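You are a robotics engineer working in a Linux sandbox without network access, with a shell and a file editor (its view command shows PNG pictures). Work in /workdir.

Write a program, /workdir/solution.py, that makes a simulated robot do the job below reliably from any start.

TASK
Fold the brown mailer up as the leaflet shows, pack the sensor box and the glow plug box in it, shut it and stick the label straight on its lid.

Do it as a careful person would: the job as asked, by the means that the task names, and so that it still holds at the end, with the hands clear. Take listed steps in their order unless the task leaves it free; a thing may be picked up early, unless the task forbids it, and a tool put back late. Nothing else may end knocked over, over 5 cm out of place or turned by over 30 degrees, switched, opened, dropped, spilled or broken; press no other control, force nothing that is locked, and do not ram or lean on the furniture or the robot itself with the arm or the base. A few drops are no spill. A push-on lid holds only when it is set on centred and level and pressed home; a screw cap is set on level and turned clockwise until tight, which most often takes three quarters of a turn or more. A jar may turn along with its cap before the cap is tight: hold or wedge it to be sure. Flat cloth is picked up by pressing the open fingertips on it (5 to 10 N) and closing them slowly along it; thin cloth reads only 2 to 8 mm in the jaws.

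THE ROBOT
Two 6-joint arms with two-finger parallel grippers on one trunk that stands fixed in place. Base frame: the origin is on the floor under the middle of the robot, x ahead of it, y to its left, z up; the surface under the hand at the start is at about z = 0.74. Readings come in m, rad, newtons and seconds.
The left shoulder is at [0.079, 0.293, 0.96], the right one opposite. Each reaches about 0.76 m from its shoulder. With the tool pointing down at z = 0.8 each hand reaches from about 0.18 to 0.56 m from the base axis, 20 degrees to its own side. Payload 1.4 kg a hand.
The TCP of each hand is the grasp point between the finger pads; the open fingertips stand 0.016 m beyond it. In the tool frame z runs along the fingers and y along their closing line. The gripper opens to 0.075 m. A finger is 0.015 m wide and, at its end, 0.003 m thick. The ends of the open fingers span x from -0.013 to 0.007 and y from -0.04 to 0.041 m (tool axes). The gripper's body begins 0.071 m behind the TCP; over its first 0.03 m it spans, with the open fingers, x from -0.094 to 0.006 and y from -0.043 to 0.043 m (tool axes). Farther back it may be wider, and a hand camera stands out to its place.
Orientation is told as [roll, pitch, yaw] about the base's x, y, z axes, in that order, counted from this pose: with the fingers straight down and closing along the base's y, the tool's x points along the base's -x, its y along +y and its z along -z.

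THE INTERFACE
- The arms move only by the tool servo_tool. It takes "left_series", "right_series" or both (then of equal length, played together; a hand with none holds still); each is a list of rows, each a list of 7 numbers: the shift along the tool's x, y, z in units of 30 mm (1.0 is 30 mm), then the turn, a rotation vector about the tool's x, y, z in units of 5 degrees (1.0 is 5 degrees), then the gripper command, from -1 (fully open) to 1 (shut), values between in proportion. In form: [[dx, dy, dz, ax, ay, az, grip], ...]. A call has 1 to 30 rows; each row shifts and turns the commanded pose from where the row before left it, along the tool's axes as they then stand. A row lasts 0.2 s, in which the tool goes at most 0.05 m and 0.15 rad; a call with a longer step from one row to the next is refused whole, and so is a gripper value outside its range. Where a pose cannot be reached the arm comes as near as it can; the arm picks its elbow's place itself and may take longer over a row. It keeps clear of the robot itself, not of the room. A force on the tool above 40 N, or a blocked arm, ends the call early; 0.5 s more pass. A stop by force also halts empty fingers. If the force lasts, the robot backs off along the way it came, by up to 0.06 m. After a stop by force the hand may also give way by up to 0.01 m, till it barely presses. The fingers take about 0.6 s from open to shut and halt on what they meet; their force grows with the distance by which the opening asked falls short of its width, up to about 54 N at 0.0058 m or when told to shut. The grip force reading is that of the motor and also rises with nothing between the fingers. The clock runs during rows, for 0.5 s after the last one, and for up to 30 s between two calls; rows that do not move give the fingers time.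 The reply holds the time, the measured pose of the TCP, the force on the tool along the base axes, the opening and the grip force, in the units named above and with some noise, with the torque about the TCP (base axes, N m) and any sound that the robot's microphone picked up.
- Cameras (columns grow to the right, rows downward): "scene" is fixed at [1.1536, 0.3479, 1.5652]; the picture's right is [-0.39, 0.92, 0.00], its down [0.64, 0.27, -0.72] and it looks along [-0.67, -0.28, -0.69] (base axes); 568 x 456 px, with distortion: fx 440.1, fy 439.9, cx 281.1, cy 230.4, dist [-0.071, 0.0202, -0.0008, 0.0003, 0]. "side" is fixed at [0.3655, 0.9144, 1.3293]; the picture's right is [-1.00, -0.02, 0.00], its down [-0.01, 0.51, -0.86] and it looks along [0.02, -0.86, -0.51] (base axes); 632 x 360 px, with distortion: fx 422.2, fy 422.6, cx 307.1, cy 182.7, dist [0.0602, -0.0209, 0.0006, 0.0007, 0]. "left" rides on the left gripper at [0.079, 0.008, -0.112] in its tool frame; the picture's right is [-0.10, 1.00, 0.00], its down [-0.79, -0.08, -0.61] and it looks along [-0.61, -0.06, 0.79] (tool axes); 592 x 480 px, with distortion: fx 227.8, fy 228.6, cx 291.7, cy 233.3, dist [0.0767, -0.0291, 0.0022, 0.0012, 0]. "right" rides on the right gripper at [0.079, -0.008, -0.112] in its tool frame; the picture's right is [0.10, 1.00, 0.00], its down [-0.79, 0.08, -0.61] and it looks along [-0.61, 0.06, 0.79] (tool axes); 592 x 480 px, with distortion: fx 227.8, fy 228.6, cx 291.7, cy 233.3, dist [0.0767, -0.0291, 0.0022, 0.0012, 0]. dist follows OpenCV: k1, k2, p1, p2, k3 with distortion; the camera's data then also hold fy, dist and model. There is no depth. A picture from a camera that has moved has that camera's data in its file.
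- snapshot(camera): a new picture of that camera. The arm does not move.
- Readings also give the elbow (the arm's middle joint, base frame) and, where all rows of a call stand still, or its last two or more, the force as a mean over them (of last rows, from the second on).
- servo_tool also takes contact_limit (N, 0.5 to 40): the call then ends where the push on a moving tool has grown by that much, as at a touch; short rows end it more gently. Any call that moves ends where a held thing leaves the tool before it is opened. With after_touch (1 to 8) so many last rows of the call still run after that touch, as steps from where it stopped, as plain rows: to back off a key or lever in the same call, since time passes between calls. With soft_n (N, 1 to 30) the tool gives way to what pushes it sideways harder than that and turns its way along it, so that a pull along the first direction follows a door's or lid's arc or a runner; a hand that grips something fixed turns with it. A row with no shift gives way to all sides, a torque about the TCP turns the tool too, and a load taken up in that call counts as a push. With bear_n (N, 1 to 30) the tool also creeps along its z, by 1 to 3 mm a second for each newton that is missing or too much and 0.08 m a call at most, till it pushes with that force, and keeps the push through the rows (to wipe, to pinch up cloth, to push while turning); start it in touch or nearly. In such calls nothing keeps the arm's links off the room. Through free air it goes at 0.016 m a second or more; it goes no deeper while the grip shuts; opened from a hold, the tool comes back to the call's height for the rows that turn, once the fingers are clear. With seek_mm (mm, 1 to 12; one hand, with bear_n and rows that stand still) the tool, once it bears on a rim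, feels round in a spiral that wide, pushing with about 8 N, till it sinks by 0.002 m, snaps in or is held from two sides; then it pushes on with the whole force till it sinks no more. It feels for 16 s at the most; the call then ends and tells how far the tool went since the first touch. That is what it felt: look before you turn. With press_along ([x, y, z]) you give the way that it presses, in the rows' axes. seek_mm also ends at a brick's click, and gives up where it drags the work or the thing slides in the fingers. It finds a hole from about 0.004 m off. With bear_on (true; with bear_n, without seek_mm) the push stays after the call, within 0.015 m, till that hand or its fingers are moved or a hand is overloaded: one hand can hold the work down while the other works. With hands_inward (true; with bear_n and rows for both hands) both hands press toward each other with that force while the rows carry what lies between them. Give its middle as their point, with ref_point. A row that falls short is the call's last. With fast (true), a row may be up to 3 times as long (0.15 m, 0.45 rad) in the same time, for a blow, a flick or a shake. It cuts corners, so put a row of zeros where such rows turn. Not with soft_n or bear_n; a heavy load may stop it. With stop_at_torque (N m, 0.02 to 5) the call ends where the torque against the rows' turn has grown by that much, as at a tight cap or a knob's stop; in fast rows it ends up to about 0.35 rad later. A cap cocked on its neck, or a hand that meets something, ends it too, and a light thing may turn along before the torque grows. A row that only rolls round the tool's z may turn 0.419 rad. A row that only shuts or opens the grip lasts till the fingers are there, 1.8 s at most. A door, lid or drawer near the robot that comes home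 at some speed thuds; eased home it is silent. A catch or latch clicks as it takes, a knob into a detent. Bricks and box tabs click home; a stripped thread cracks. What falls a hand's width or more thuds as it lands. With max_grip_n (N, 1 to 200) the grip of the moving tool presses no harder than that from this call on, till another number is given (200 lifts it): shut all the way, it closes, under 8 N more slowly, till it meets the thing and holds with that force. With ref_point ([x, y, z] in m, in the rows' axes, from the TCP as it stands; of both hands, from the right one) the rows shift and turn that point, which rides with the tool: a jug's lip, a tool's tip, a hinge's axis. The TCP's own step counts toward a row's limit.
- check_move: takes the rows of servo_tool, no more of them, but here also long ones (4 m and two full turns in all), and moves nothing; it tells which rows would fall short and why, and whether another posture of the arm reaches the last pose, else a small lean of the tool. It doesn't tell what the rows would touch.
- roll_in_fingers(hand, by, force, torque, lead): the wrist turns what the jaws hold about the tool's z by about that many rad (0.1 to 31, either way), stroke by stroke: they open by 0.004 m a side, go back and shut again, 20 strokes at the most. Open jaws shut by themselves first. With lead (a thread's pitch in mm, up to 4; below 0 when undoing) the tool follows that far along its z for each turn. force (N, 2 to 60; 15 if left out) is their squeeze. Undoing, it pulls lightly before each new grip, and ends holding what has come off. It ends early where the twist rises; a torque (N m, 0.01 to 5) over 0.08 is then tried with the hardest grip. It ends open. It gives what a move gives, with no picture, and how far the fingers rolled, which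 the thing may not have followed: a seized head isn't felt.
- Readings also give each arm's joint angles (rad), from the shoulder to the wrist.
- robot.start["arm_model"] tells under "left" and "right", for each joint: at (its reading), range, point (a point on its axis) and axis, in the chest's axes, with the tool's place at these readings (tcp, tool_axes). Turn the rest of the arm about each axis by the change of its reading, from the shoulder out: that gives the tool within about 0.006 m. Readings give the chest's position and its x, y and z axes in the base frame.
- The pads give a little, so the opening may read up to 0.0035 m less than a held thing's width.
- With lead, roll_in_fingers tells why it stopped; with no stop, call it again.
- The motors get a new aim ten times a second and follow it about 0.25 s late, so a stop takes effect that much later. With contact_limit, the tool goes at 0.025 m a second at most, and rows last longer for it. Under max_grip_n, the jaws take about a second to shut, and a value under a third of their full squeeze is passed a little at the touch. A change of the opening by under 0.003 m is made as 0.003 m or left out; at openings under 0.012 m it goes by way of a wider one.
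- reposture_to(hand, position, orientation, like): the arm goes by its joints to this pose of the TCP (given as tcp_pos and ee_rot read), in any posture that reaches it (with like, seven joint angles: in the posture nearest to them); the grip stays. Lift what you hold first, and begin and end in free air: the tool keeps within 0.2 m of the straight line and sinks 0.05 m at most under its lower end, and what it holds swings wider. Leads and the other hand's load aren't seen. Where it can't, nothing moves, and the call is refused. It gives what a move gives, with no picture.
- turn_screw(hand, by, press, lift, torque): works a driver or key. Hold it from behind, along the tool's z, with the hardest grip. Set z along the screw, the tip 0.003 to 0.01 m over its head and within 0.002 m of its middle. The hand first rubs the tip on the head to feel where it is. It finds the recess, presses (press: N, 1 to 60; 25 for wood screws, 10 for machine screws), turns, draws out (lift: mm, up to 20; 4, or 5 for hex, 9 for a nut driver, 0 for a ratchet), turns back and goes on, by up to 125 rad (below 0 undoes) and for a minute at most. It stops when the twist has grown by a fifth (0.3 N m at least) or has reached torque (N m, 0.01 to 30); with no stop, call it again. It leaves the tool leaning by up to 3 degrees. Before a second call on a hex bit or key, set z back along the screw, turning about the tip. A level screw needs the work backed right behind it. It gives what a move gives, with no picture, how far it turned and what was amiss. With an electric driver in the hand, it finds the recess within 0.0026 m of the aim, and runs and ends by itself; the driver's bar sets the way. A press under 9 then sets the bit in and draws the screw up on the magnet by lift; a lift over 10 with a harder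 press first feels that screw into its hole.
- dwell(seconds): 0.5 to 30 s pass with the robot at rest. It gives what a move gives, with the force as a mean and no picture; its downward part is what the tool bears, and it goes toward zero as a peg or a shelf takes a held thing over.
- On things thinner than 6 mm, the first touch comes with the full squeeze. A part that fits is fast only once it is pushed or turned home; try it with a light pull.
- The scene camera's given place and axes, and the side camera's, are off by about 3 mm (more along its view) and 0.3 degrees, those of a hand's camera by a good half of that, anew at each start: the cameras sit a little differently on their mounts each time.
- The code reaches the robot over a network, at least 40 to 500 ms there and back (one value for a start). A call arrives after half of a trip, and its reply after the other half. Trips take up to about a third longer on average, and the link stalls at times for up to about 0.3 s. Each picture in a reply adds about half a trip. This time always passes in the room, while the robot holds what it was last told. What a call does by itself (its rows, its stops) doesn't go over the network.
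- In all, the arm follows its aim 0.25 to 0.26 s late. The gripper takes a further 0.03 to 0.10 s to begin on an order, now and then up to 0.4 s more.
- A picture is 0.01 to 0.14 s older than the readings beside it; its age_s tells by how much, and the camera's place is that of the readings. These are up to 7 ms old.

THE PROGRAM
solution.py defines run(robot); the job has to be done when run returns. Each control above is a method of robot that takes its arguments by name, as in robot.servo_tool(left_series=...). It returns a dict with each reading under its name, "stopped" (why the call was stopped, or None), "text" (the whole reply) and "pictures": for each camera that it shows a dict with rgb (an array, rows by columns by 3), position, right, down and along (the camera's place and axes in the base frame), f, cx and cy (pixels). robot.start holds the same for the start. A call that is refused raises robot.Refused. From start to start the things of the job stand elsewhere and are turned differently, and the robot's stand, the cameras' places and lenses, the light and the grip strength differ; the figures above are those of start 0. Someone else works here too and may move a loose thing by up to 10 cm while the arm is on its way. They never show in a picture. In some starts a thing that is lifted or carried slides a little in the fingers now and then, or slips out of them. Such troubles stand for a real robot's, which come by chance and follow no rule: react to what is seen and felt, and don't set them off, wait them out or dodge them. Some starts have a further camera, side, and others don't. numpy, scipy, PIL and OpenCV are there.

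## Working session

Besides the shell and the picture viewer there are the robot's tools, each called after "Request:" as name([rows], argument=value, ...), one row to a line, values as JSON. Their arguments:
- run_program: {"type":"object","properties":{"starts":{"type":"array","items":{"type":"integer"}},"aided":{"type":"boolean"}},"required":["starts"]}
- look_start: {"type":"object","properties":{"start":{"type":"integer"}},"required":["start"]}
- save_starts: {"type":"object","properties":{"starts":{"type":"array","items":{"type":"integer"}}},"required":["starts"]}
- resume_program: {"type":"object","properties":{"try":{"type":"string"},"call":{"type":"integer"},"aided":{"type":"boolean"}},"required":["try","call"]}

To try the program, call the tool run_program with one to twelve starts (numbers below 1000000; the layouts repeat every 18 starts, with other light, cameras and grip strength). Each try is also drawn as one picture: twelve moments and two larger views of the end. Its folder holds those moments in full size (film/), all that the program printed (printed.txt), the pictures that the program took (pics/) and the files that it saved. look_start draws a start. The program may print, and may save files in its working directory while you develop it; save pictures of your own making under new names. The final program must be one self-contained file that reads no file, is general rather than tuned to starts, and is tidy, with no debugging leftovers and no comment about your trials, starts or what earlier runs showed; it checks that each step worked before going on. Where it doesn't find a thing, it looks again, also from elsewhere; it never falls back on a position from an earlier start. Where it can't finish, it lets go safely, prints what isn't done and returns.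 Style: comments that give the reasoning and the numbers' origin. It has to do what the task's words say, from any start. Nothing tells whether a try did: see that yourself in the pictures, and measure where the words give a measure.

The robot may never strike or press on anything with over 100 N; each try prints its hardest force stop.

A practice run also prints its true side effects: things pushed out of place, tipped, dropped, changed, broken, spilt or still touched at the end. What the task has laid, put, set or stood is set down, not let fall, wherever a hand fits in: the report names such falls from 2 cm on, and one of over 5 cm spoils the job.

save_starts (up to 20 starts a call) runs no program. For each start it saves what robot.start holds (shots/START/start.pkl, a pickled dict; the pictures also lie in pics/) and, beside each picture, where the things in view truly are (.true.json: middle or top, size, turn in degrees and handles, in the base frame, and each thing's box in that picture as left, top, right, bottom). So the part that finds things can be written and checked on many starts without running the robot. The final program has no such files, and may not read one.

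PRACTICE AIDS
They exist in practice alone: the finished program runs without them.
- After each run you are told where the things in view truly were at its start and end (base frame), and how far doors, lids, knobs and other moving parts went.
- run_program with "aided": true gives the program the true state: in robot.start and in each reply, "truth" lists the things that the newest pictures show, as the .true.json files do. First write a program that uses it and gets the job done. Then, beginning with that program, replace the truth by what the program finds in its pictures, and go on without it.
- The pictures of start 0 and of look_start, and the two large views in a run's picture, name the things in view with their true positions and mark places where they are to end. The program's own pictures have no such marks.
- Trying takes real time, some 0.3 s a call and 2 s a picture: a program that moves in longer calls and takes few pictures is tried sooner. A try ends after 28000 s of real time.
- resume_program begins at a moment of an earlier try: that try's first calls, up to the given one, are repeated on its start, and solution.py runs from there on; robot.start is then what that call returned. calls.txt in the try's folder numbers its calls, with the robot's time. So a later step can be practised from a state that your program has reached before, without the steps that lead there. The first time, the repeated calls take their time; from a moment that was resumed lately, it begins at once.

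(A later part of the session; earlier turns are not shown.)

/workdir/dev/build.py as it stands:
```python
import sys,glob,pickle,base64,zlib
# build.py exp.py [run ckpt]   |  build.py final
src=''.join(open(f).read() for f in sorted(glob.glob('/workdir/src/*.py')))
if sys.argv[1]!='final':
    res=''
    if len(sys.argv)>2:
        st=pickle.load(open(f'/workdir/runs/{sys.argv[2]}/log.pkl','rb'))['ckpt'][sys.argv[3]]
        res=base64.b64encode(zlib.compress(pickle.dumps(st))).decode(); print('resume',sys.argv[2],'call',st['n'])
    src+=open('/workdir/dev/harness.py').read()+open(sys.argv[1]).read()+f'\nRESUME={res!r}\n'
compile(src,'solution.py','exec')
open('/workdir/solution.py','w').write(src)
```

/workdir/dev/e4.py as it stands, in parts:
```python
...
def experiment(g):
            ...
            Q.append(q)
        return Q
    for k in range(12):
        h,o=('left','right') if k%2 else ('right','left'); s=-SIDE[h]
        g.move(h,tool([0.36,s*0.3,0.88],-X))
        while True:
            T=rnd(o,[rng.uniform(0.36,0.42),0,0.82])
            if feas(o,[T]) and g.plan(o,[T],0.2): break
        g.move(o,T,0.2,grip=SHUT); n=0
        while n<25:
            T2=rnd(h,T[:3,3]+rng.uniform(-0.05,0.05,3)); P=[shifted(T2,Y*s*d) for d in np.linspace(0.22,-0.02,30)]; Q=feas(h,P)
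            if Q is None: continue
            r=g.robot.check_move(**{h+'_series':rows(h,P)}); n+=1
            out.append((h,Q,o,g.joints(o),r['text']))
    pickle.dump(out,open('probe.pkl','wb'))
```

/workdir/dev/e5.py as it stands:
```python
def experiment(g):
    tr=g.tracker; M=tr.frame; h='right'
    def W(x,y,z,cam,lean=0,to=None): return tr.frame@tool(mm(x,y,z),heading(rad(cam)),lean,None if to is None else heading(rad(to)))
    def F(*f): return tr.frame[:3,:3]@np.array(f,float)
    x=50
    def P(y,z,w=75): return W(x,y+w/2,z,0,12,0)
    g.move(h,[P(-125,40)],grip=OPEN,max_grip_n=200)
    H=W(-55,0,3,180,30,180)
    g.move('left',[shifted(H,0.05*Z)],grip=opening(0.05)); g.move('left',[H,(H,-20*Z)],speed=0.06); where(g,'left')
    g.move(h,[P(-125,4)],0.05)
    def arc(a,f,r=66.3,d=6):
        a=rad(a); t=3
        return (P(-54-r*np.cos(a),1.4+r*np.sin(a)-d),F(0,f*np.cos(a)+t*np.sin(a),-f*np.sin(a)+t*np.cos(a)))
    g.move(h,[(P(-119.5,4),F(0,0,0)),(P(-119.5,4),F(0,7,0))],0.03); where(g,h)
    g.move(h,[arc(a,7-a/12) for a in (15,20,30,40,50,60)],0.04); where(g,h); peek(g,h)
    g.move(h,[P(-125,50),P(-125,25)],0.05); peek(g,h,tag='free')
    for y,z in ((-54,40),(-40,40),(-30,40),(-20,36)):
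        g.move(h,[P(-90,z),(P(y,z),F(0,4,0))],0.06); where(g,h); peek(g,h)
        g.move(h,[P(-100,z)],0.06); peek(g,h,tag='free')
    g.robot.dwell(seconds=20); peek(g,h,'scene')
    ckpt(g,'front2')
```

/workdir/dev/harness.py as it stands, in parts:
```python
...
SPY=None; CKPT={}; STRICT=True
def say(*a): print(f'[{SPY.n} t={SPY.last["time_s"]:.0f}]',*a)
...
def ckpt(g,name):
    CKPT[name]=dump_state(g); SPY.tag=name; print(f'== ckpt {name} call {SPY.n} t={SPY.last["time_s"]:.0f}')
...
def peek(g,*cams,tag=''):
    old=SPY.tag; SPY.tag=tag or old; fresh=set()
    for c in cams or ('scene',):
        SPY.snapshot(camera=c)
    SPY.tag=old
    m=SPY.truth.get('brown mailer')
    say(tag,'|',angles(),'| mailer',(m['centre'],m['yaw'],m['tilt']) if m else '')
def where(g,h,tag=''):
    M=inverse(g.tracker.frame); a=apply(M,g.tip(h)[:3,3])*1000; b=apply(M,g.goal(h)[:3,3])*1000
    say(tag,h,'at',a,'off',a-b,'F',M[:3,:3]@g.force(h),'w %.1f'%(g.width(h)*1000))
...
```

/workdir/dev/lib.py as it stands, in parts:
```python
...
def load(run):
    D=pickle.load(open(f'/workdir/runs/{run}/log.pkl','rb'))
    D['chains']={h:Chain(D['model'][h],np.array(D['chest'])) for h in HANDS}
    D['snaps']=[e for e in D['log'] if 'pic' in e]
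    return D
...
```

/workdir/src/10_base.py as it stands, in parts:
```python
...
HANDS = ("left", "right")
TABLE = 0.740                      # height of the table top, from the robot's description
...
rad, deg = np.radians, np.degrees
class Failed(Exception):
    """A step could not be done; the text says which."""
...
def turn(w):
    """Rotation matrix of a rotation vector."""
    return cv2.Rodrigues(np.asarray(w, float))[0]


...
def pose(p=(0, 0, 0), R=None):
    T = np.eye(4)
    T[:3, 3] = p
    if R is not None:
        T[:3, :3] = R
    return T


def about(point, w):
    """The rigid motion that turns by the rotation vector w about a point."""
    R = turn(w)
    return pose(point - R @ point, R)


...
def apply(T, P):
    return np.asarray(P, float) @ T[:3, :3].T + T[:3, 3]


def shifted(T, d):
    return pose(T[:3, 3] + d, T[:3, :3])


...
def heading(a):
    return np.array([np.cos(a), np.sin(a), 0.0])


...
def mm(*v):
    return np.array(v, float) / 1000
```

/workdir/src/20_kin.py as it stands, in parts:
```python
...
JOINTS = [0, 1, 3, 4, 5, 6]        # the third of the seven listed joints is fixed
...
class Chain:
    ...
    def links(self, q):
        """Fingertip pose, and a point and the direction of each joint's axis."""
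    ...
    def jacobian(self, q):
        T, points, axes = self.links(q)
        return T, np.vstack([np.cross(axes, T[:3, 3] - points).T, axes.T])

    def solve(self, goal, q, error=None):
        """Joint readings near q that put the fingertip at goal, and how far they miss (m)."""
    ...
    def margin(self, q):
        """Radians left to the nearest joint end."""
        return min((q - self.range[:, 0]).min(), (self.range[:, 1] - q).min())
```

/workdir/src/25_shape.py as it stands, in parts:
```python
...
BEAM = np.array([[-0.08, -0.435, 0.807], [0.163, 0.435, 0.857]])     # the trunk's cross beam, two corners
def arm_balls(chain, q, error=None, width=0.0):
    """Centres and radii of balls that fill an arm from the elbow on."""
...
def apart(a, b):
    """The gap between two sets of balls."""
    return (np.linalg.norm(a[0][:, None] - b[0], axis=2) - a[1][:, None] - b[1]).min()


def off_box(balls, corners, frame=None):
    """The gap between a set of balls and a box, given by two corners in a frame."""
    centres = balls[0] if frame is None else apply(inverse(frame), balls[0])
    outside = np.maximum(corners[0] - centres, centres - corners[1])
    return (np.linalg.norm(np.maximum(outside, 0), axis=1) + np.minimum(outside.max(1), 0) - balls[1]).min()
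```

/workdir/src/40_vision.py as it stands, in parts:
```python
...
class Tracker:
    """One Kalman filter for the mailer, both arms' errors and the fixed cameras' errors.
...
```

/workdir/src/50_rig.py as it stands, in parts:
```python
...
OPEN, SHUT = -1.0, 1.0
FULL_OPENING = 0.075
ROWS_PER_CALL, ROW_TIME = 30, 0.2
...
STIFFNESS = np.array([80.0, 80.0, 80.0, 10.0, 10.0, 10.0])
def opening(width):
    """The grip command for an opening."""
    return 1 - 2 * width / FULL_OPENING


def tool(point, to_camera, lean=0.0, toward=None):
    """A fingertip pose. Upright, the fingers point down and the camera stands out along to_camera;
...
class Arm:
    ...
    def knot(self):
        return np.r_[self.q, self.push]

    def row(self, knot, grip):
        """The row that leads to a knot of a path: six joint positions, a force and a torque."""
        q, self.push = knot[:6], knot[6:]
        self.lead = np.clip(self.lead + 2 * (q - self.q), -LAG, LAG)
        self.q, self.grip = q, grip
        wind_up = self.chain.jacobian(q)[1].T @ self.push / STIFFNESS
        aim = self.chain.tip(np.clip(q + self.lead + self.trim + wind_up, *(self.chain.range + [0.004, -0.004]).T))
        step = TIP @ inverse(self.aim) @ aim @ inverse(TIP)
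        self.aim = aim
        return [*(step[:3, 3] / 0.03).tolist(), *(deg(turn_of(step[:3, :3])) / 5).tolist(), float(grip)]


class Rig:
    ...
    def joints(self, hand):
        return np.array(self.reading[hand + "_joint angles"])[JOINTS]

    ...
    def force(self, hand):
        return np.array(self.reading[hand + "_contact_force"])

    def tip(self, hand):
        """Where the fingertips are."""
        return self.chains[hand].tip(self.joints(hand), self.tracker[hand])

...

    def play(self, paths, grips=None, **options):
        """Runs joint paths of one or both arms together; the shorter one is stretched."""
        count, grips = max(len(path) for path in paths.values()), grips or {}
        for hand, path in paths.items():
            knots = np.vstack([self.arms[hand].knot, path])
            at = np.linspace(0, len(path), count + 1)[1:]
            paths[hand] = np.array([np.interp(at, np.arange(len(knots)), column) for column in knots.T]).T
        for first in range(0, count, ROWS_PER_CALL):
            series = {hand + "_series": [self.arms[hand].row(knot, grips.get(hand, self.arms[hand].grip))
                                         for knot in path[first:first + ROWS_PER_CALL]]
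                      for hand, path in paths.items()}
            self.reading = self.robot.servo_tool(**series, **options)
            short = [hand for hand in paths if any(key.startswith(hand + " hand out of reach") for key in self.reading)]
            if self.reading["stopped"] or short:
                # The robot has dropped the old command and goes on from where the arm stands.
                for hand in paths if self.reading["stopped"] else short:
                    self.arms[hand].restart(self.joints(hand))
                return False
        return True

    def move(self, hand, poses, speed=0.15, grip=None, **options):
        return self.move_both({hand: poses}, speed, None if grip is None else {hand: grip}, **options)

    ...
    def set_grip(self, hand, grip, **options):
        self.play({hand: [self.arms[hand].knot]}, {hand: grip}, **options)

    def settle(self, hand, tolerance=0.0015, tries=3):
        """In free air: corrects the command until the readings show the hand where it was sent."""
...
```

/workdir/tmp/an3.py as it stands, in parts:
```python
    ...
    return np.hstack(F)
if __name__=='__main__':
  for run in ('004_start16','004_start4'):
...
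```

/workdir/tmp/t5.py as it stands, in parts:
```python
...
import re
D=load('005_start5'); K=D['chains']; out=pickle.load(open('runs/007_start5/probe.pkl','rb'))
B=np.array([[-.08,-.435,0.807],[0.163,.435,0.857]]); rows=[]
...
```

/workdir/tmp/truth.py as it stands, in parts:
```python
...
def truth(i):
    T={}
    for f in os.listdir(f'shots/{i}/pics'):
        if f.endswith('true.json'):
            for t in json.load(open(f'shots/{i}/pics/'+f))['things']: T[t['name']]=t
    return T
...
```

View /workdir/tmp/a.png

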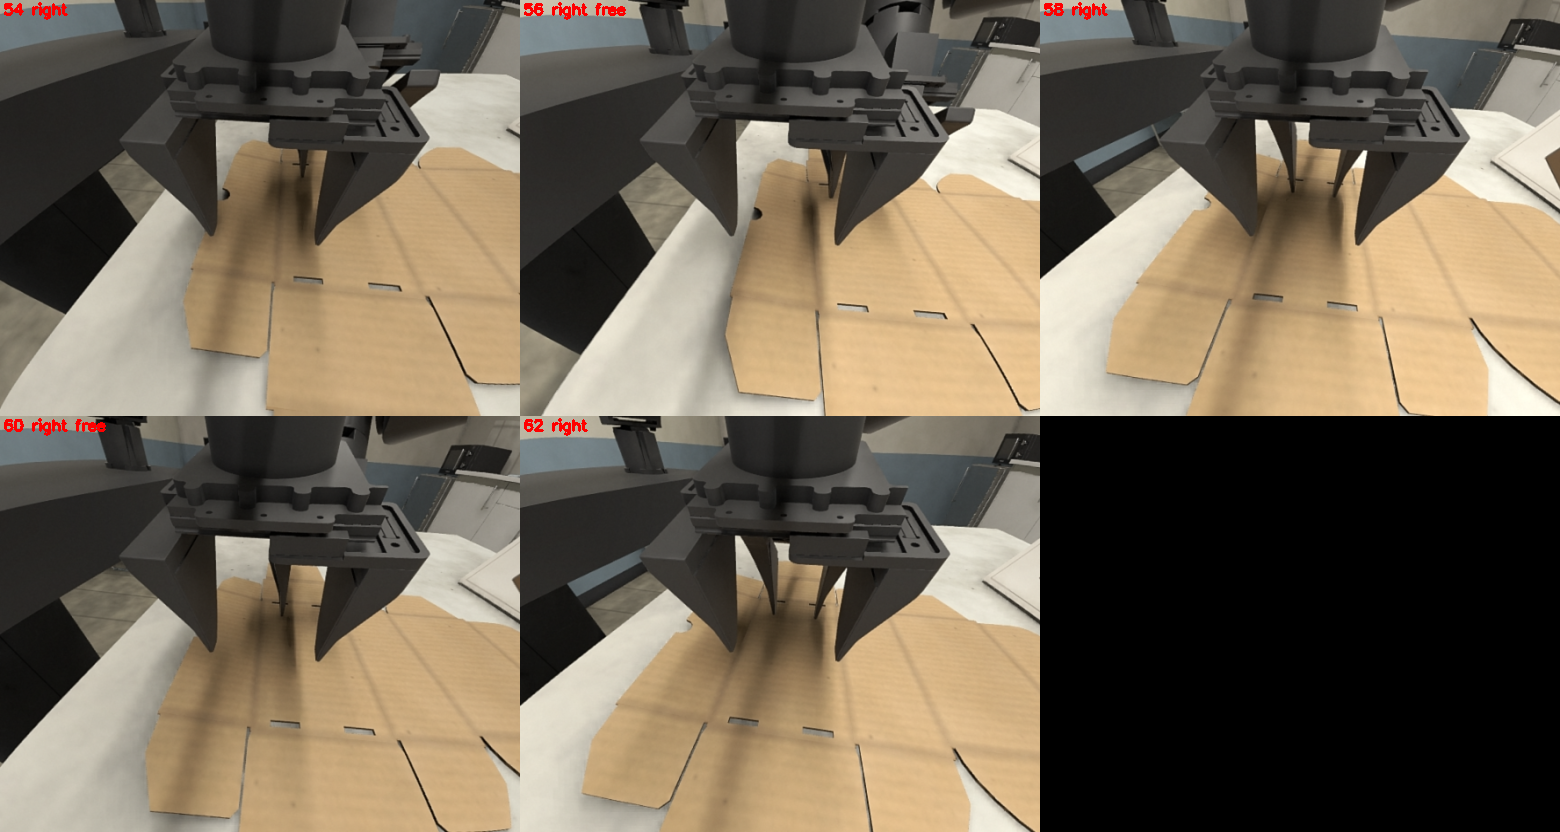

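```bash
cd /workdir && python3 - <<'EOF'
s=open('src/50_rig.py').read()
s=s.replace("""        for first in range(0, count, ROWS_PER_CALL):
""","""        self.check_room(paths, grips)
        for first in range(0, count, ROWS_PER_CALL):
""")
s=s.replace("""    def play(self, paths""","""    def balls(self, hand, q=None, grip=None):
        width = max(self.width(hand), 0 if grip is None else (1 - grip) / 2 * FULL_OPENING)
        return arm_balls(self.chains[hand], self.joints(hand) if q is None else q, self.tracker[hand], width)

    def check_room(self, paths, grips):
        worst = [1, 1]
        for i in range(len(next(iter(paths.values())))):
            balls = {hand: self.balls(hand, paths[hand][i][:6] if hand in paths else None, grips.get(hand)) for hand in HANDS}
            worst = np.minimum(worst, [apart(*balls.values()), min(off_box(balls[hand], BEAM) for hand in paths)])
        if worst[0] < 0.03 or worst[1] < 0.015:
            print("   room", np.round(worst * 1000))
        if worst[0] < 0.012 or worst[1] < 0.004:
            raise Failed("the arm would touch the robot")

    def play(self, paths""")
open('src/50_rig.py','w').write(s)
s=open('dev/e5.py').read()
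s=s.replace("H=W(-55,0,3,180,30,180)","H=W(-65,10,3,-90,40,180)").replace("grip=opening(0.05)","grip=SHUT").replace("x=50","x=40").replace("return W(x,y+w/2,z,0,12,0)","return W(x,y+w/2,z,0,18,0)")
s=s.replace("F(0,7,0)","F(-1,5,0)").replace("7-a/12","5-a/15")
open('dev/e5.py','w').write(s)
EOF
python3 dev/build.py dev/e5.py 016_start5 front1
```

```text
resume 016_start5 call 47
```

Request:
resume_program(try="016_start5", call=47, aided=true)

```text
start 5: the program ran to its end; ended at 149 s after 28 calls; force stops 0; side effects: po mailer is still touched; picture: runs/018_start5/film.png
truly, at the start (base frame, m): brown mailer middle [0.344, 0.004, 0.741], turned -88.0 degrees; sensor box middle [0.43, 0.476, 0.75], turned -87.0 degrees; brown mailer inside top [0.348, 0.004, 0.743], turned -88.0 degrees; glow plug box middle [0.455, 0.292, 0.749], turned 173.0 degrees; label middle [0.396, -0.409, 0.815], turned -106.0 degrees; brown mailer left inner wall middle [0.337, 0.204, 0.741], turned to 0.0 degrees (shut 90.0, open 0.0); brown mailer left wall top middle [0.338, 0.168, 0.741], turned to 0.0 degrees (shut 90.0, open 0.0); brown mailer front wall middle [0.257, 0.001, 0.741], turned to 0.0 degrees (shut 90.0, open 0.0); brown mailer right front ear middle [0.261, -0.113, 0.741], turned to -0.0 degrees (shut 90.0, open 0.0); brown mailer left outer wall middle [0.34, 0.131, 0.741], turned to -0.0 degrees (shut 90.0, open 0.0); brown mailer right outer wall middle [0.348, -0.123, 0.741], turned to -0.0 degrees (shut 90.0, open 0.0); brown mailer left front ear middle [0.254, 0.115, 0.741], turned to -0.0 degrees (shut 90.0, open 0.0); brown mailer left back ear middle [0.426, 0.12, 0.741], turned to 0.0 degrees (shut 90.0, open 0.0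); brown mailer right wall top middle [0.349, -0.16, 0.741], turned to 0.0 degrees (shut 90.0, open 0.0); brown mailer right inner wall middle [0.35, -0.196, 0.741], turned to 0.0 degrees (shut 90.0, open 0.0); brown mailer back wall middle [0.431, 0.007, 0.741], turned to -0.0 degrees (shut 90.0, open 0.0)
truly, at the end (base frame, m): brown mailer middle [0.381, 0.003, 0.741], turned -86.0 degrees; sensor box middle [0.43, 0.476, 0.75], turned -87.0 degrees; brown mailer inside top [0.385, 0.003, 0.743], turned -86.0 degrees; glow plug box middle [0.455, 0.292, 0.749], turned 173.0 degrees; label middle [0.396, -0.409, 0.815], turned -106.0 degrees; brown mailer left outer wall middle [0.373, 0.13, 0.742], turned to 0.0 degrees (shut 90.0, open 0.0); brown mailer front wall middle [0.294, -0.003, 0.748], turned to 11.4 degrees (shut 90.0, open 0.0); brown mailer right front ear middle [0.303, -0.116, 0.748], turned to 0.0 degrees (shut 90.0, open 0.0); brown mailer left back ear middle [0.46, 0.122, 0.742], turned to 0.0 degrees (shut 90.0, open 0.0); brown mailer left wall top middle [0.371, 0.166, 0.742], turned to -0.0 degrees (shut 90.0, open 0.0); brown mailer left front ear middle [0.288, 0.111, 0.748], turned to 0.0 degrees (shut 90.0, open 0.0); brown mailer back wall middle [0.468, 0.008, 0.741], turned to 0.0 degrees (shut 90.0, open 0.0); brown mailer right outer wall middle [0.389, -0.124, 0.741], turned to -0.0 degrees (shut 90.0, open 0.0); brown mailer left inner wall middle [0.368, 0.203, 0.742], turned to -0.0 degrees (shut 90.0, open 0.0); brown mailer right wall top middle [0.391, -0.161, 0.741], turned to 0.0 degrees (shut 90.0, open 0.0); brown mailer left lid wing middle [0.547, 0.12, 0.742], turned to 0.0 degrees (shut 90.0, open 0.0)
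truly, parts that move: brown mailer left inner wall turns from 90 (shut) to 0 (open) degrees: 0 at the start, 0 to 0 on the way, -0 at the end; brown mailer left wall top turns from 90 (shut) to 0 (open) degrees: 0 at the start, 0 to 0 on the way, -0 at the end; brown mailer front wall turns from 90 (shut) to 0 (open) degrees: 0 at the start, 0 to 11.4 on the way, 11.4 at the end; brown mailer right front ear turns from 90 (shut) to 0 (open) degrees: -0 at the start, -0 to -0 on the way, 0 at the end; brown mailer left outer wall turns from 90 (shut) to 0 (open) degrees: -0 at the start, -0 to -0 on the way, 0 at the end; brown mailer right outer wall turns from 90 (shut) to 0 (open) degrees: -0 at the start, -0 to -0 on the way, -0 at the end; brown mailer left front ear turns from 90 (shut) to 0 (open) degrees: -0 at the start, -0 to -0 on the way, 0 at the end; brown mailer left back ear turns from 90 (shut) to 0 (open) degrees: 0 at the start, 0 to 0 on the way, 0 at the end
[50 t=98]  left at [-67.9   7.5   0.8] off [-2.9 -2.5 -2.2] F [-1. -2. 22.] w 0.0
[52 t=101]  right at [ 37.8 -81.4   6.6] off [-2.2  0.6  2.6] F [ 3.4 -6.9  0.9] w 74.9
[53 t=104]  right at [ 27.4 -26.5  62.6] off [-12.6  23.2   9.8] F [ 1.3 -1.3 -0.5] w 74.9
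[54 t=104]  | front wall=11 | mailer ([0.381, 0.003, 0.741], -86.0, 0)
[56 t=107] free | front wall=11 | mailer ([0.381, 0.003, 0.741], -86.0, 0)
[57 t=110]  right at [28.6 12.8 51.7] off [-11.4  29.3  11.7] F [ 1.6 -3.2  1.6] w 74.9
[58 t=110]  | front wall=11 | mailer ([0.381, 0.003, 0.741], -86.0, 0)
[60 t=112] free | front wall=11 | mailer ([0.381, 0.003, 0.741], -86.0, 0)
[61 t=114]  right at [29.1 28.9 49.8] off [-10.9  31.4   9.8] F [ 1.4 -1.3  1.6] w 74.9
[62 t=114]  | front wall=11 | mailer ([0.381, 0.003, 0.741], -86.0, 0)
[64 t=117] free | front wall=11 | mailer ([0.381, 0.003, 0.741], -86.0, 0)
[65 t=119]  right at [29.6 35.3 49.4] off [-10.4  27.8   9.4] F [ 1.8 -3.2  0.4] w 74.9
[66 t=119]  | front wall=11 | mailer ([0.381, 0.003, 0.741], -86.0, 0)
[68 t=122] free | front wall=11 | mailer ([0.381, 0.003, 0.741], -86.0, 0)
[69 t=124]  right at [31.8 46.2 44.1] off [-8.2 28.7  8.1] F [ 0.9 -3.7  0.6] w 74.9
[70 t=124]  | front wall=11 | mailer ([0.381, 0.003, 0.741], -86.0, 0)
[72 t=127] free | front wall=11 | mailer ([0.381, 0.003, 0.741], -86.0, 0)
[75 t=148]  | front wall=11 | mailer ([0.381, 0.003, 0.741], -86.0, 0)
== ckpt front2 call 75 t=148
== ckpt end call 75 t=148
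```

```bash
cd /workdir && cat > dev/off.py <<'EOF'
import sys; sys.path.insert(0,'/workdir/dev')
from lib import *
D=load('005_start5'); CH=D['chains']
Q0={h:CH[h].at.copy() for h in HANDS}
def frame(cx,cy=0,yaw=-90): return pose([cx,cy,TABLE],turn(Z*rad(yaw)))
def Wm(x,y,z,cam,lean=0,to=None): return tool(mm(x,y,z),heading(rad(cam)),lean,None if to is None else heading(rad(to)))
def ik(h,T,q=None):
    best=None
    seeds=[q] if q is not None else [Q0[h]+[0,0,0,0,0,d] for d in (0,-1.2,1.2)]
    for s in seeds:
        qq,m=CH[h].solve(T,s)
        if best is None or m<best[1]-1e-4: best=(qq,m)
    return best
def trace(h,poses,w=0):
    q=None; out=[]
    for T in poses:
        q,m=ik(h,T,q); out.append((q,m,CH[h].margin(q),off_box(arm_balls(CH[h],q,None,w),BEAM)))
    return out
if __name__=='__main__':
    print(CH['right'].range)
    for c in (0.335,0.38):
      for cy in (0,0.06):
        for yaw in (-90,-110):
            M=frame(c,cy,yaw); s=f'c={c} cy={cy} yaw={yaw}: '
            for tilt in (0,10,20,30):
                P=[M@about(mm(50,-52,2),-X*rad(a))@Wm(50,-87,2,0,tilt,0) for a in range(0,75,5)]
                o=trace('right',P,0.07); ok=[m<1e-3 and mg>0.04 for q,m,mg,b in o]+[False]
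                s+=f' t{tilt}: {5*(ok.index(False)-1)} beam {o[0][3]*1000:.0f} |'
            print(s)
    print('anvil end: largest lean away')
    for c in (0.28,0.335):
        for cy in (0,0.06):
            M=frame(c,cy); s=f'c={c} cy={cy}: '
            for tilt in (0,15,30,40):
                P=[M@shifted(about(mm(50,0,0),-X*rad(a))@pose(mm(0,0,30))@Wm(50,0,0,0,tilt,0),mm(0,108,93)) for a in range(-10,60,5)]
                o=trace('right',P); ok=[m<1e-3 and mg>0.04 for q,m,mg,b in o]+[False]
                s+=f' t{tilt}: {5*(ok.index(False)-1)-10} |'
            print(s)
EOF
python3 dev/off.py
```

```text
[[-2.58  3.02]
 [-1.54  2.06]
 [ 0.03  3.05]
 [-1.54  1.54]
 [ 0.03  3.11]
 [-2.06  2.06]]
c=0.335 cy=0 yaw=-90:  t0: 45 beam 31 | t10: 50 beam 31 | t20: 55 beam 30 | t30: 60 beam 31 |
c=0.335 cy=0 yaw=-110:  t0: 55 beam 22 | t10: 60 beam 17 | t20: 70 beam 11 | t30: 70 beam 5 |
c=0.335 cy=0.06 yaw=-90:  t0: 35 beam 31 | t10: 45 beam 31 | t20: 50 beam 30 | t30: 60 beam 31 |
c=0.335 cy=0.06 yaw=-110:  t0: 50 beam 22 | t10: 60 beam 17 | t20: 70 beam 11 | t30: 70 beam 5 |
c=0.38 cy=0 yaw=-90:  t0: 35 beam 76 | t10: 40 beam 75 | t20: 45 beam 75 | t30: 50 beam 75 |
c=0.38 cy=0 yaw=-110:  t0: 45 beam 67 | t10: 55 beam 62 | t20: 65 beam 56 | t30: 70 beam 50 |
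c=0.38 cy=0.06 yaw=-90:  t0: 30 beam 76 | t10: 35 beam 75 | t20: 45 beam 75 | t30: 50 beam 75 |
c=0.38 cy=0.06 yaw=-110:  t0: 40 beam 67 | t10: 55 beam 62 | t20: 65 beam 56 | t30: 70 beam 50 |
anvil end: largest lean away
c=0.28 cy=0:  t0: 10 | t15: 20 | t30: 25 | t40: 35 |
c=0.28 cy=0.06:  t0: 0 | t15: 15 | t30: 25 | t40: 35 |
c=0.335 cy=0:  t0: 0 | t15: 10 | t30: 20 | t40: 25 |
c=0.335 cy=0.06:  t0: -5 | t15: 5 | t30: 15 | t40: 20 |
```

```bash
cd /workdir && cat > dev/e5.py <<'EOF'
def experiment(g):
    tr=g.tracker; M=tr.frame; h='right'
    def W(x,y,z,cam,lean=0,to=None): return tr.frame@tool(mm(x,y,z),heading(rad(cam)),lean,None if to is None else heading(rad(to)))
    def true(n): return SPY.truth['brown mailer '+n]['now']
    x=50; tilt=20
    def P(a,w,N=0,z=0,y=-49):
        piv=apply(M,mm(x,y,2.8))
        T=shifted(about(piv,-M[:3,0]*rad(a))@W(x,y-w/2,2.8,0,tilt,0),Z*z/1000)
        return (T,np.r_[-N*Z,np.cross(piv-T[:3,3],-N*Z)])
    g.move(h,[P(-3,75,z=40)],grip=OPEN); g.settle(h)
    g.move(h,[P(-3,75),(P(-3,75)[0],-20*Z)],speed=0.05); where(g,h)
    g.set_grip(h,opening(0.062),max_grip_n=16); where(g,h); say(g.reading['right_finger_force'])
    w=g.width(h)*1000
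    g.move(h,[P(b,w,22,y=-49-(75-w)/2) for b in np.linspace(-3,50,9)[1:]],speed=0.06); where(g,h); say(g.reading['right_finger_force']); peek(g,h)
    g.set_grip(h,OPEN); g.move(h,[P(50,75,z=10),P(0,75,z=10)],0.08); peek(g,h)
    ckpt(g,'front1')
    a=true('front wall'); w=5+66.3*np.cos(rad(a))+3
    g.move(h,[P(0,w,z=10)],grip=opening(w/1000)); g.move(h,[P(0,w),P(0,w,20)],0.05); where(g,h)
    g.set_grip(h,opening((w-12)/1000),max_grip_n=16); where(g,h); w2=g.width(h)*1000
    g.move(h,[P(b,w2,22,y=-49-(w-w2)/2) for b in np.linspace(0,50,9)[1:]],speed=0.06); where(g,h); peek(g,h)
    g.set_grip(h,OPEN); g.move(h,[P(50,75,z=10),P(0,75,z=10)],0.08); peek(g,h)
    ckpt(g,'front2')
EOF
python3 dev/build.py dev/e5.py 005_start5 cal
```

```text
resume 005_start5 call 27
```

Request:
resume_program(try="005_start5", call=27, aided=true)

```text
start 5: the program ran to its end; ended at 57 s after 3 calls; force stops 0; side effects: po mailer is still touched; picture: runs/019_start5/film.png
truly, at the start (base frame, m): brown mailer middle [0.344, 0.004, 0.741], turned -88.0 degrees; sensor box middle [0.43, 0.476, 0.75], turned -87.0 degrees; brown mailer inside top [0.348, 0.004, 0.743], turned -88.0 degrees; glow plug box middle [0.455, 0.292, 0.749], turned 173.0 degrees; label middle [0.396, -0.409, 0.815], turned -106.0 degrees; brown mailer left inner wall middle [0.337, 0.204, 0.741], turned to 0.0 degrees (shut 90.0, open 0.0); brown mailer left wall top middle [0.338, 0.168, 0.741], turned to 0.0 degrees (shut 90.0, open 0.0); brown mailer front wall middle [0.257, 0.001, 0.741], turned to 0.0 degrees (shut 90.0, open 0.0); brown mailer right front ear middle [0.261, -0.113, 0.741], turned to -0.0 degrees (shut 90.0, open 0.0); brown mailer left outer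 wall middle [0.34, 0.131, 0.741], turned to -0.0 degrees (shut 90.0, open 0.0); brown mailer right outer wall middle [0.348, -0.123, 0.741], turned to -0.0 degrees (shut 90.0, open 0.0); brown mailer left front ear middle [0.254, 0.115, 0.741], turned to -0.0 degrees (shut 90.0, open 0.0); brown mailer left back ear middle [0.426, 0.12, 0.741], turned to 0.0 degrees (shut 90.0, open 0.0); brown mailer right wall top middle [0.349, -0.16, 0.741], turned to 0.0 degrees (shut 90.0, open 0.0); brown mailer right inner wall middle [0.35, -0.196, 0.741], turned to 0.0 degrees (shut 90.0, open 0.0); brown mailer back wall middle [0.431, 0.007, 0.741], turned to -0.0 degrees (shut 90.0, open 0.0)
truly, at the end (base frame, m): brown mailer middle [0.344, 0.004, 0.741], turned -88.0 degrees; sensor box middle [0.43, 0.476, 0.75], turned -87.0 degrees; brown mailer inside top [0.348, 0.004, 0.743], turned -88.0 degrees; glow plug box middle [0.455, 0.292, 0.749], turned 173.0 degrees; label middle [0.396, -0.409, 0.815], turned -106.0 degrees; brown mailer front wall middle [0.257, 0.001, 0.742], turned to 0.0 degrees (shut 90.0, open 0.0); brown mailer right front ear middle [0.261, -0.113, 0.742], turned to 0.0 degrees (shut 90.0, open 0.0); brown mailer right outer wall middle [0.348, -0.123, 0.741], turned to 0.0 degrees (shut 90.0, open 0.0); brown mailer right wall top middle [0.349, -0.16, 0.741], turned to -0.0 degrees (shut 90.0, open 0.0); brown mailer right inner wall middle [0.35, -0.196, 0.741], turned to -0.0 degrees (shut 90.0, open 0.0); brown mailer left front ear middle [0.254, 0.115, 0.742], turned to 0.0 degrees (shut 90.0, open 0.0); brown mailer right back ear middle [0.433, -0.107, 0.741], turned to 0.0 degrees (shut 90.0, open 0.0); brown mailer back wall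 middle [0.431, 0.007, 0.741], turned to -0.0 degrees (shut 90.0, open 0.0); brown mailer left outer wall middle [0.34, 0.131, 0.742], turned to 0.0 degrees (shut 90.0, open 0.0); brown mailer left wall top middle [0.338, 0.168, 0.742], turned to -0.0 degrees (shut 90.0, open 0.0); brown mailer left back ear middle [0.426, 0.12, 0.742], turned to -0.0 degrees (shut 90.0, open 0.0)
truly, parts that move: brown mailer left inner wall turns from 90 (shut) to 0 (open) degrees: 0 at the start, 0 to 0 on the way, 0 at the end; brown mailer left wall top turns from 90 (shut) to 0 (open) degrees: 0 at the start, 0 to 0 on the way, -0 at the end; brown mailer front wall turns from 90 (shut) to 0 (open) degrees: 0 at the start, 0 to 0 on the way, 0 at the end; brown mailer right front ear turns from 90 (shut) to 0 (open) degrees: -0 at the start, -0 to -0 on the way, 0 at the end; brown mailer left outer wall turns from 90 (shut) to 0 (open) degrees: -0 at the start, -0 to -0 on the way, 0 at the end; brown mailer right outer wall turns from 90 (shut) to 0 (open) degrees: -0 at the start, -0 to -0 on the way, 0 at the end; brown mailer left front ear turns from 90 (shut) to 0 (open) degrees: -0 at the start, -0 to -0 on the way, 0 at the end; brown mailer left back ear turns from 90 (shut) to 0 (open) degrees: 0 at the start, 0 to 0 on the way, -0 at the end
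   [30] !!  right hand out of reach, approached as far as the arm can: row 8 (row 8: the arm would meet the robot's body; short by 0.025 m and 0.087 rad)
Traceback (most recent call last):
  File "solution.py", line 764, in move
    return self.move_both({hand: poses}, speed, None if grip is None else {hand: grip}, **options)
           ~~~~~~~~~~~~~~^^^^^^^^^^^^^^^^^^^^^^^^^^^^^^^^^^^^^^^^^^^^^^^^^^^^^^^^^^^^^^^^^^^^^^^^^
  File "solution.py", line 772, in move_both
    return self.play(paths, grips, **options)
           ~~~~~~~~~^^^^^^^^^^^^^^^^^^^^^^^^^
  File "solution.py", line 754, in play
    self.reading = self.robot.servo_tool(**series, **options)
                   ~~~~~~~~~~~~~~~~~~~~~^^^^^^^^^^^^^^^^^^^^^
  File "solution.py", line 811, in call
    if STRICT and any('out of reach' in k for k in r): s.log.append(e); raise RuntimeError('short')
                                                                        ^^^^^^^^^^^^^^^^^^^^^^^^^^^
RuntimeError: short
== ckpt end call 30 t=57
```

```bash
cd /workdir && python3 - <<'EOF'
import sys; sys.path.insert(0,'/workdir/dev')
from lib import *
D=load('019_start5'); ch=D['chains']['right']; tr=Tracker(D['chains'])
e=D['log'][-1]; tr.x=D['log'][-2]['x']; q=np.array(e['r']['right_joint angles'])[JOINTS]
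print(q, ch.tip(q)[:3,3], ch.tip(q,tr['right'])[:3,3], e['r']['right_elbow'])
aim=D['ckpt']['end']['arms']['right']['aim']; qa,m=ch.solve(aim,q); print(qa,aim[:3,3])
for qq in (q,qa):
    c,r=arm_balls(ch,qq,None,0.075); out=np.maximum(BEAM[0]-c,c-BEAM[1]); d=np.linalg.norm(np.maximum(out,0),axis=1)-r
    i=np.argsort(d)[:5]; print(i,len(c),d[i]*1000,c[i])
print(ch.links(qa)[1])
EOF
```

```text
[ 0.9   0.39  2.35  0.07  1.36 -0.68] [ 0.25 -0.04  0.75] [ 0.25 -0.05  0.74] [0.1352, -0.205, 1.2042]
[ 0.91  0.49  2.41  0.15  1.39 -0.68] [ 0.21 -0.1   0.71]
[ 8  6 21 25 29] 60 [29.61 31.97 34.23 35.74 37.37] [[ 0.21 -0.04  0.8 ]
 [ 0.21 -0.06  0.8 ]
 [ 0.21  0.    0.85]
 [ 0.22 -0.02  0.84]
 [ 0.22 -0.04  0.83]]
[21 25 29 33  8] 60 [ 5.54  6.41  8.3  10.77 24.98] [[ 0.19 -0.04  0.81]
 [ 0.19 -0.06  0.8 ]
 [ 0.19 -0.09  0.8 ]
 [ 0.19 -0.11  0.79]
 [ 0.17 -0.09  0.77]]
[[ 0.06 -0.3   0.92]
 [ 0.07 -0.28  0.96]
 [ 0.15 -0.19  1.19]
 [ 0.22 -0.09  0.97]
 [ 0.25 -0.06  0.9 ]
 [ 0.22 -0.08  0.86]]
```

```bash
cd /workdir && python3 - <<'EOF'
s=open('src/50_rig.py').read()
s=s.replace("""        wind_up = self.chain.jacobian(q)[1].T @ self.push / STIFFNESS
        aim = self.chain.tip(np.clip(q + self.lead + self.trim + wind_up, *(self.chain.range + [0.004, -0.004]).T))
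""","""        aim = self.chain.tip(np.clip(self.wound(knot) + self.lead + self.trim, *(self.chain.range + [0.004, -0.004]).T))
""")
s=s.replace("""    def row(self, knot, grip):""","""    def wound(self, knot):
        \"\"\"The joint aims that make the soft joints deliver a knot's force.\"\"\"
        return knot[:6] + self.chain.jacobian(knot[:6])[1].T @ knot[6:] / STIFFNESS

    def row(self, knot, grip):""")
s=s.replace("""            worst = np.minimum(worst, [apart(*balls.values()), min(off_box(balls[hand], BEAM) for hand in paths)])
""","""            aims = {hand: arm_balls(self.chains[hand], self.arms[hand].wound(paths[hand][i] if hand in paths else self.arms[hand].knot), None, self.width(hand)) for hand in HANDS}
            worst = np.minimum(worst, [apart(*balls.values()), min(off_box(balls[hand], BEAM) for hand in paths), apart(*aims.values()), min(off_box(aims[hand], BEAM) for hand in paths)])
""").replace("worst = [1, 1]","worst = [1, 1, 1, 1]").replace("if worst[0] < 0.03 or worst[1] < 0.015:","if min(worst[::2]) < 0.03 or min(worst[1::2]) < 0.015:")
open('src/50_rig.py','w').write(s)
s=open('dev/e5.py').read()
s=s.replace("    x=50; tilt=20","    g.move('left',tool([0.33,0.27,0.9],-X))\n    x=50; tilt=20").replace(",50,9)",",45,9)").replace("P(50,75,z=10)","P(45,75,z=10)").replace("-20*Z","-17*Z").replace(",22,y",",18,y")
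open('dev/e5.py','w').write(s)
EOF
python3 dev/build.py dev/e5.py 009_start5 dragged
```

```text
resume 009_start5 call 34
```

Request:
resume_program(try="009_start5", call=34, aided=true)

```text
start 5: the program ran to its end; ended at 94 s after 18 calls; force stops 0; side effects: none; picture: runs/020_start5/film.png
truly, at the start (base frame, m): brown mailer middle [0.344, 0.004, 0.741], turned -88.0 degrees; sensor box middle [0.43, 0.476, 0.75], turned -87.0 degrees; brown mailer inside top [0.348, 0.004, 0.743], turned -88.0 degrees; glow plug box middle [0.455, 0.292, 0.749], turned 173.0 degrees; label middle [0.396, -0.409, 0.815], turned -106.0 degrees; brown mailer left inner wall middle [0.337, 0.204, 0.741], turned to 0.0 degrees (shut 90.0, open 0.0); brown mailer left wall top middle [0.338, 0.168, 0.741], turned to 0.0 degrees (shut 90.0, open 0.0); brown mailer front wall middle [0.257, 0.001, 0.741], turned to 0.0 degrees (shut 90.0, open 0.0); brown mailer right front ear middle [0.261, -0.113, 0.741], turned to -0.0 degrees (shut 90.0, open 0.0); brown mailer left outer wall middle [0.34, 0.131, 0.741], turned to -0.0 degrees (shut 90.0, open 0.0); brown mailer right outer wall middle [0.348, -0.123, 0.741], turned to -0.0 degrees (shut 90.0, open 0.0); brown mailer left front ear middle [0.254, 0.115, 0.741], turned to -0.0 degrees (shut 90.0, open 0.0); brown mailer left back ear middle [0.426, 0.12, 0.741], turned to 0.0 degrees (shut 90.0, open 0.0); brown mailer right wall top middle [0.349, -0.16, 0.741], turned to 0.0 degrees (shut 90.0, open 0.0); brown mailer right inner wall middle [0.35, -0.196, 0.741], turned to 0.0 degrees (shut 90.0, open 0.0); brown mailer back wall middle [0.431, 0.007, 0.741], turned to -0.0 degrees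 (shut 90.0, open 0.0)
truly, at the end (base frame, m): brown mailer middle [0.377, 0.003, 0.742], turned -88.0 degrees; sensor box middle [0.43, 0.476, 0.75], turned -87.0 degrees; brown mailer inside top [0.381, 0.004, 0.743], turned -88.0 degrees; glow plug box middle [0.455, 0.292, 0.749], turned 173.0 degrees; label middle [0.396, -0.409, 0.815], turned -106.0 degrees; brown mailer front wall middle [0.29, 0.001, 0.742], turned to 0.1 degrees (shut 90.0, open 0.0); brown mailer right front ear middle [0.294, -0.113, 0.742], turned to 0.0 degrees (shut 90.0, open 0.0); brown mailer right outer wall middle [0.38, -0.124, 0.742], turned to 0.0 degrees (shut 90.0, open 0.0); brown mailer right wall top middle [0.381, -0.16, 0.742], turned to 0.0 degrees (shut 90.0, open 0.0); brown mailer right inner wall middle [0.382, -0.197, 0.742], turned to -0.0 degrees (shut 90.0, open 0.0); brown mailer left front ear middle [0.288, 0.115, 0.742], turned to 0.0 degrees (shut 90.0, open 0.0); brown mailer right back ear middle [0.466, -0.108, 0.742], turned to 0.0 degrees (shut 90.0, open 0.0); brown mailer back wall middle [0.464, 0.006, 0.742], turned to -0.0 degrees (shut 90.0, open 0.0); brown mailer left inner wall middle [0.371, 0.203, 0.742], turned to -0.0 degrees (shut 90.0, open 0.0); brown mailer left outer wall middle [0.373, 0.13, 0.742], turned to 0.0 degrees (shut 90.0, open 0.0); brown mailer left wall top middle [0.372, 0.167, 0.742], turned to -0.0 degrees (shut 90.0, open 0.0)
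truly, parts that move: brown mailer left inner wall turns from 90 (shut) to 0 (open) degrees: 0 at the start, 0 to 0 on the way, -0 at the end; brown mailer left wall top turns from 90 (shut) to 0 (open) degrees: 0 at the start, 0 to 0 on the way, -0 at the end; brown mailer front wall turns from 90 (shut) to 0 (open) degrees: 0 at the start, 0 to 0.1 on the way, 0.1 at the end; brown mailer right front ear turns from 90 (shut) to 0 (open) degrees: -0 at the start, -0 to -0 on the way, 0 at the end; brown mailer left outer wall turns from 90 (shut) to 0 (open) degrees: -0 at the start, -0 to -0 on the way, 0 at the end; brown mailer right outer wall turns from 90 (shut) to 0 (open) degrees: -0 at the start, -0 to -0 on the way, 0 at the end; brown mailer left front ear turns from 90 (shut) to 0 (open) degrees: -0 at the start, -0 to -0 on the way, 0 at the end; brown mailer left back ear turns from 90 (shut) to 0 (open) degrees: 0 at the start, 0 to 0 on the way, 0 at the end
[38 t=70]  right at [ 53.3 -90.4   1.1] off [ 3.3 -3.9  0.3] F [-0.4  2.5 19.8] w 74.5
[39 t=72]  right at [ 53.2 -94.2   1.2] off [ 3.2 -7.8  0.3] F [-0.8 -1.  21.8] w 62.8
[39 t=72] 6.1
[40 t=76]  right at [ 53.2 -77.2  22.5] off [ 3.2  0.1 -2.5] F [-0.1 -2.3 17.5] w 60.5
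[40 t=76] 0.1
[41 t=76]  |  | mailer ([0.377, 0.004, 0.742], -88.0, 0)
[44 t=80]  |  | mailer ([0.378, 0.004, 0.742], -88.0, 0)
== ckpt front1 call 44 t=80
[46 t=83]  right at [ 52.  -94.5   1.2] off [ 2.  -8.3 -1.6] F [-0.  -0.5 21.1] w 74.9
[47 t=85]  right at [ 53.2 -93.3   1.1] off [ 3.3 -7.2 -1.7] F [-0.2  0.5 20.9] w 63.2
[48 t=89]  right at [ 51.9 -71.8  22.8] off [ 1.9  5.1 -2.3] F [ 0.3 -2.1 18.9] w 61.2
[49 t=89]  |  | mailer ([0.377, 0.004, 0.742], -88.0, 0)
[52 t=94]  |  | mailer ([0.377, 0.003, 0.742], -88.0, 0)
== ckpt front2 call 52 t=94
== ckpt end call 52 t=94
```

```bash
cd /workdir && cat > dev/e5.py <<'EOF'
def experiment(g):
    tr=g.tracker; M=tr.frame; h='right'
    def W(x,y,z,cam,lean=0,to=None): return tr.frame@tool(mm(x,y,z),heading(rad(cam)),lean,None if to is None else heading(rad(to)))
    def true(n): return SPY.truth['brown mailer '+n]['now']
    x=45; tilt=5
    def P(a,w,N=0,z=0,y=-46):
        piv=apply(M,mm(x,y,2.8))
        T=shifted(about(piv,-M[:3,0]*rad(a))@W(x,y-w/2,2.8,0,tilt,0),Z*z/1000)
        return (T,np.r_[-N*Z,np.cross(piv-T[:3,3],-N*Z)])
    for k in range(4):
        a=true('front wall')
        if a>42: break
        w=min(75,8+66.3*np.cos(rad(a))+2)
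        g.move(h,[P(2,75,z=10)],grip=OPEN); g.move(h,[P(2,w,z=8)],grip=opening(w/1000)); g.move(h,[P(2,w),P(2,w,22)],0.05); where(g,h)
        g.set_grip(h,opening((w-14)/1000),max_grip_n=10); where(g,h); w2=g.width(h)*1000
        g.move(h,[P(b,w2,22,y=-46-(w-w2)/2) for b in np.linspace(2,36,7)[1:]],speed=0.06); where(g,h); peek(g,h)
        g.set_grip(h,OPEN); g.move(h,[P(36,75,z=10),P(2,75,z=10)],0.08); peek(g,h)
    ckpt(g,'front2')
    for w in (60,45,30,15,5):
        g.move(h,[P(-5*(w>20),w,8,z=2,y=-50)],0.05,grip=opening(w/1000),max_grip_n=200); where(g,h)
    g.set_grip(h,SHUT); peek(g,h)
    def G(a,N=8): return (about(apply(M,mm(x,-54,1.4)),-M[:3,0]*rad(a))@W(x,-54,6,0,tilt,0),-N*Z)
    for a in (0,15,25,35):
        g.move(h,[G(0)],0.05); g.set_grip(h,SHUT); g.move(h,[G(a)],0.05); where(g,h); peek(g,h); g.move(h,[G(0,0)],0.05); g.set_grip(h,OPEN); peek(g,h,tag='free')
    g.robot.dwell(seconds=20); peek(g,h)
    ckpt(g,'front3')
EOF
python3 dev/build.py dev/e5.py 016_start5 front1
```

```text
resume 016_start5 call 47
```

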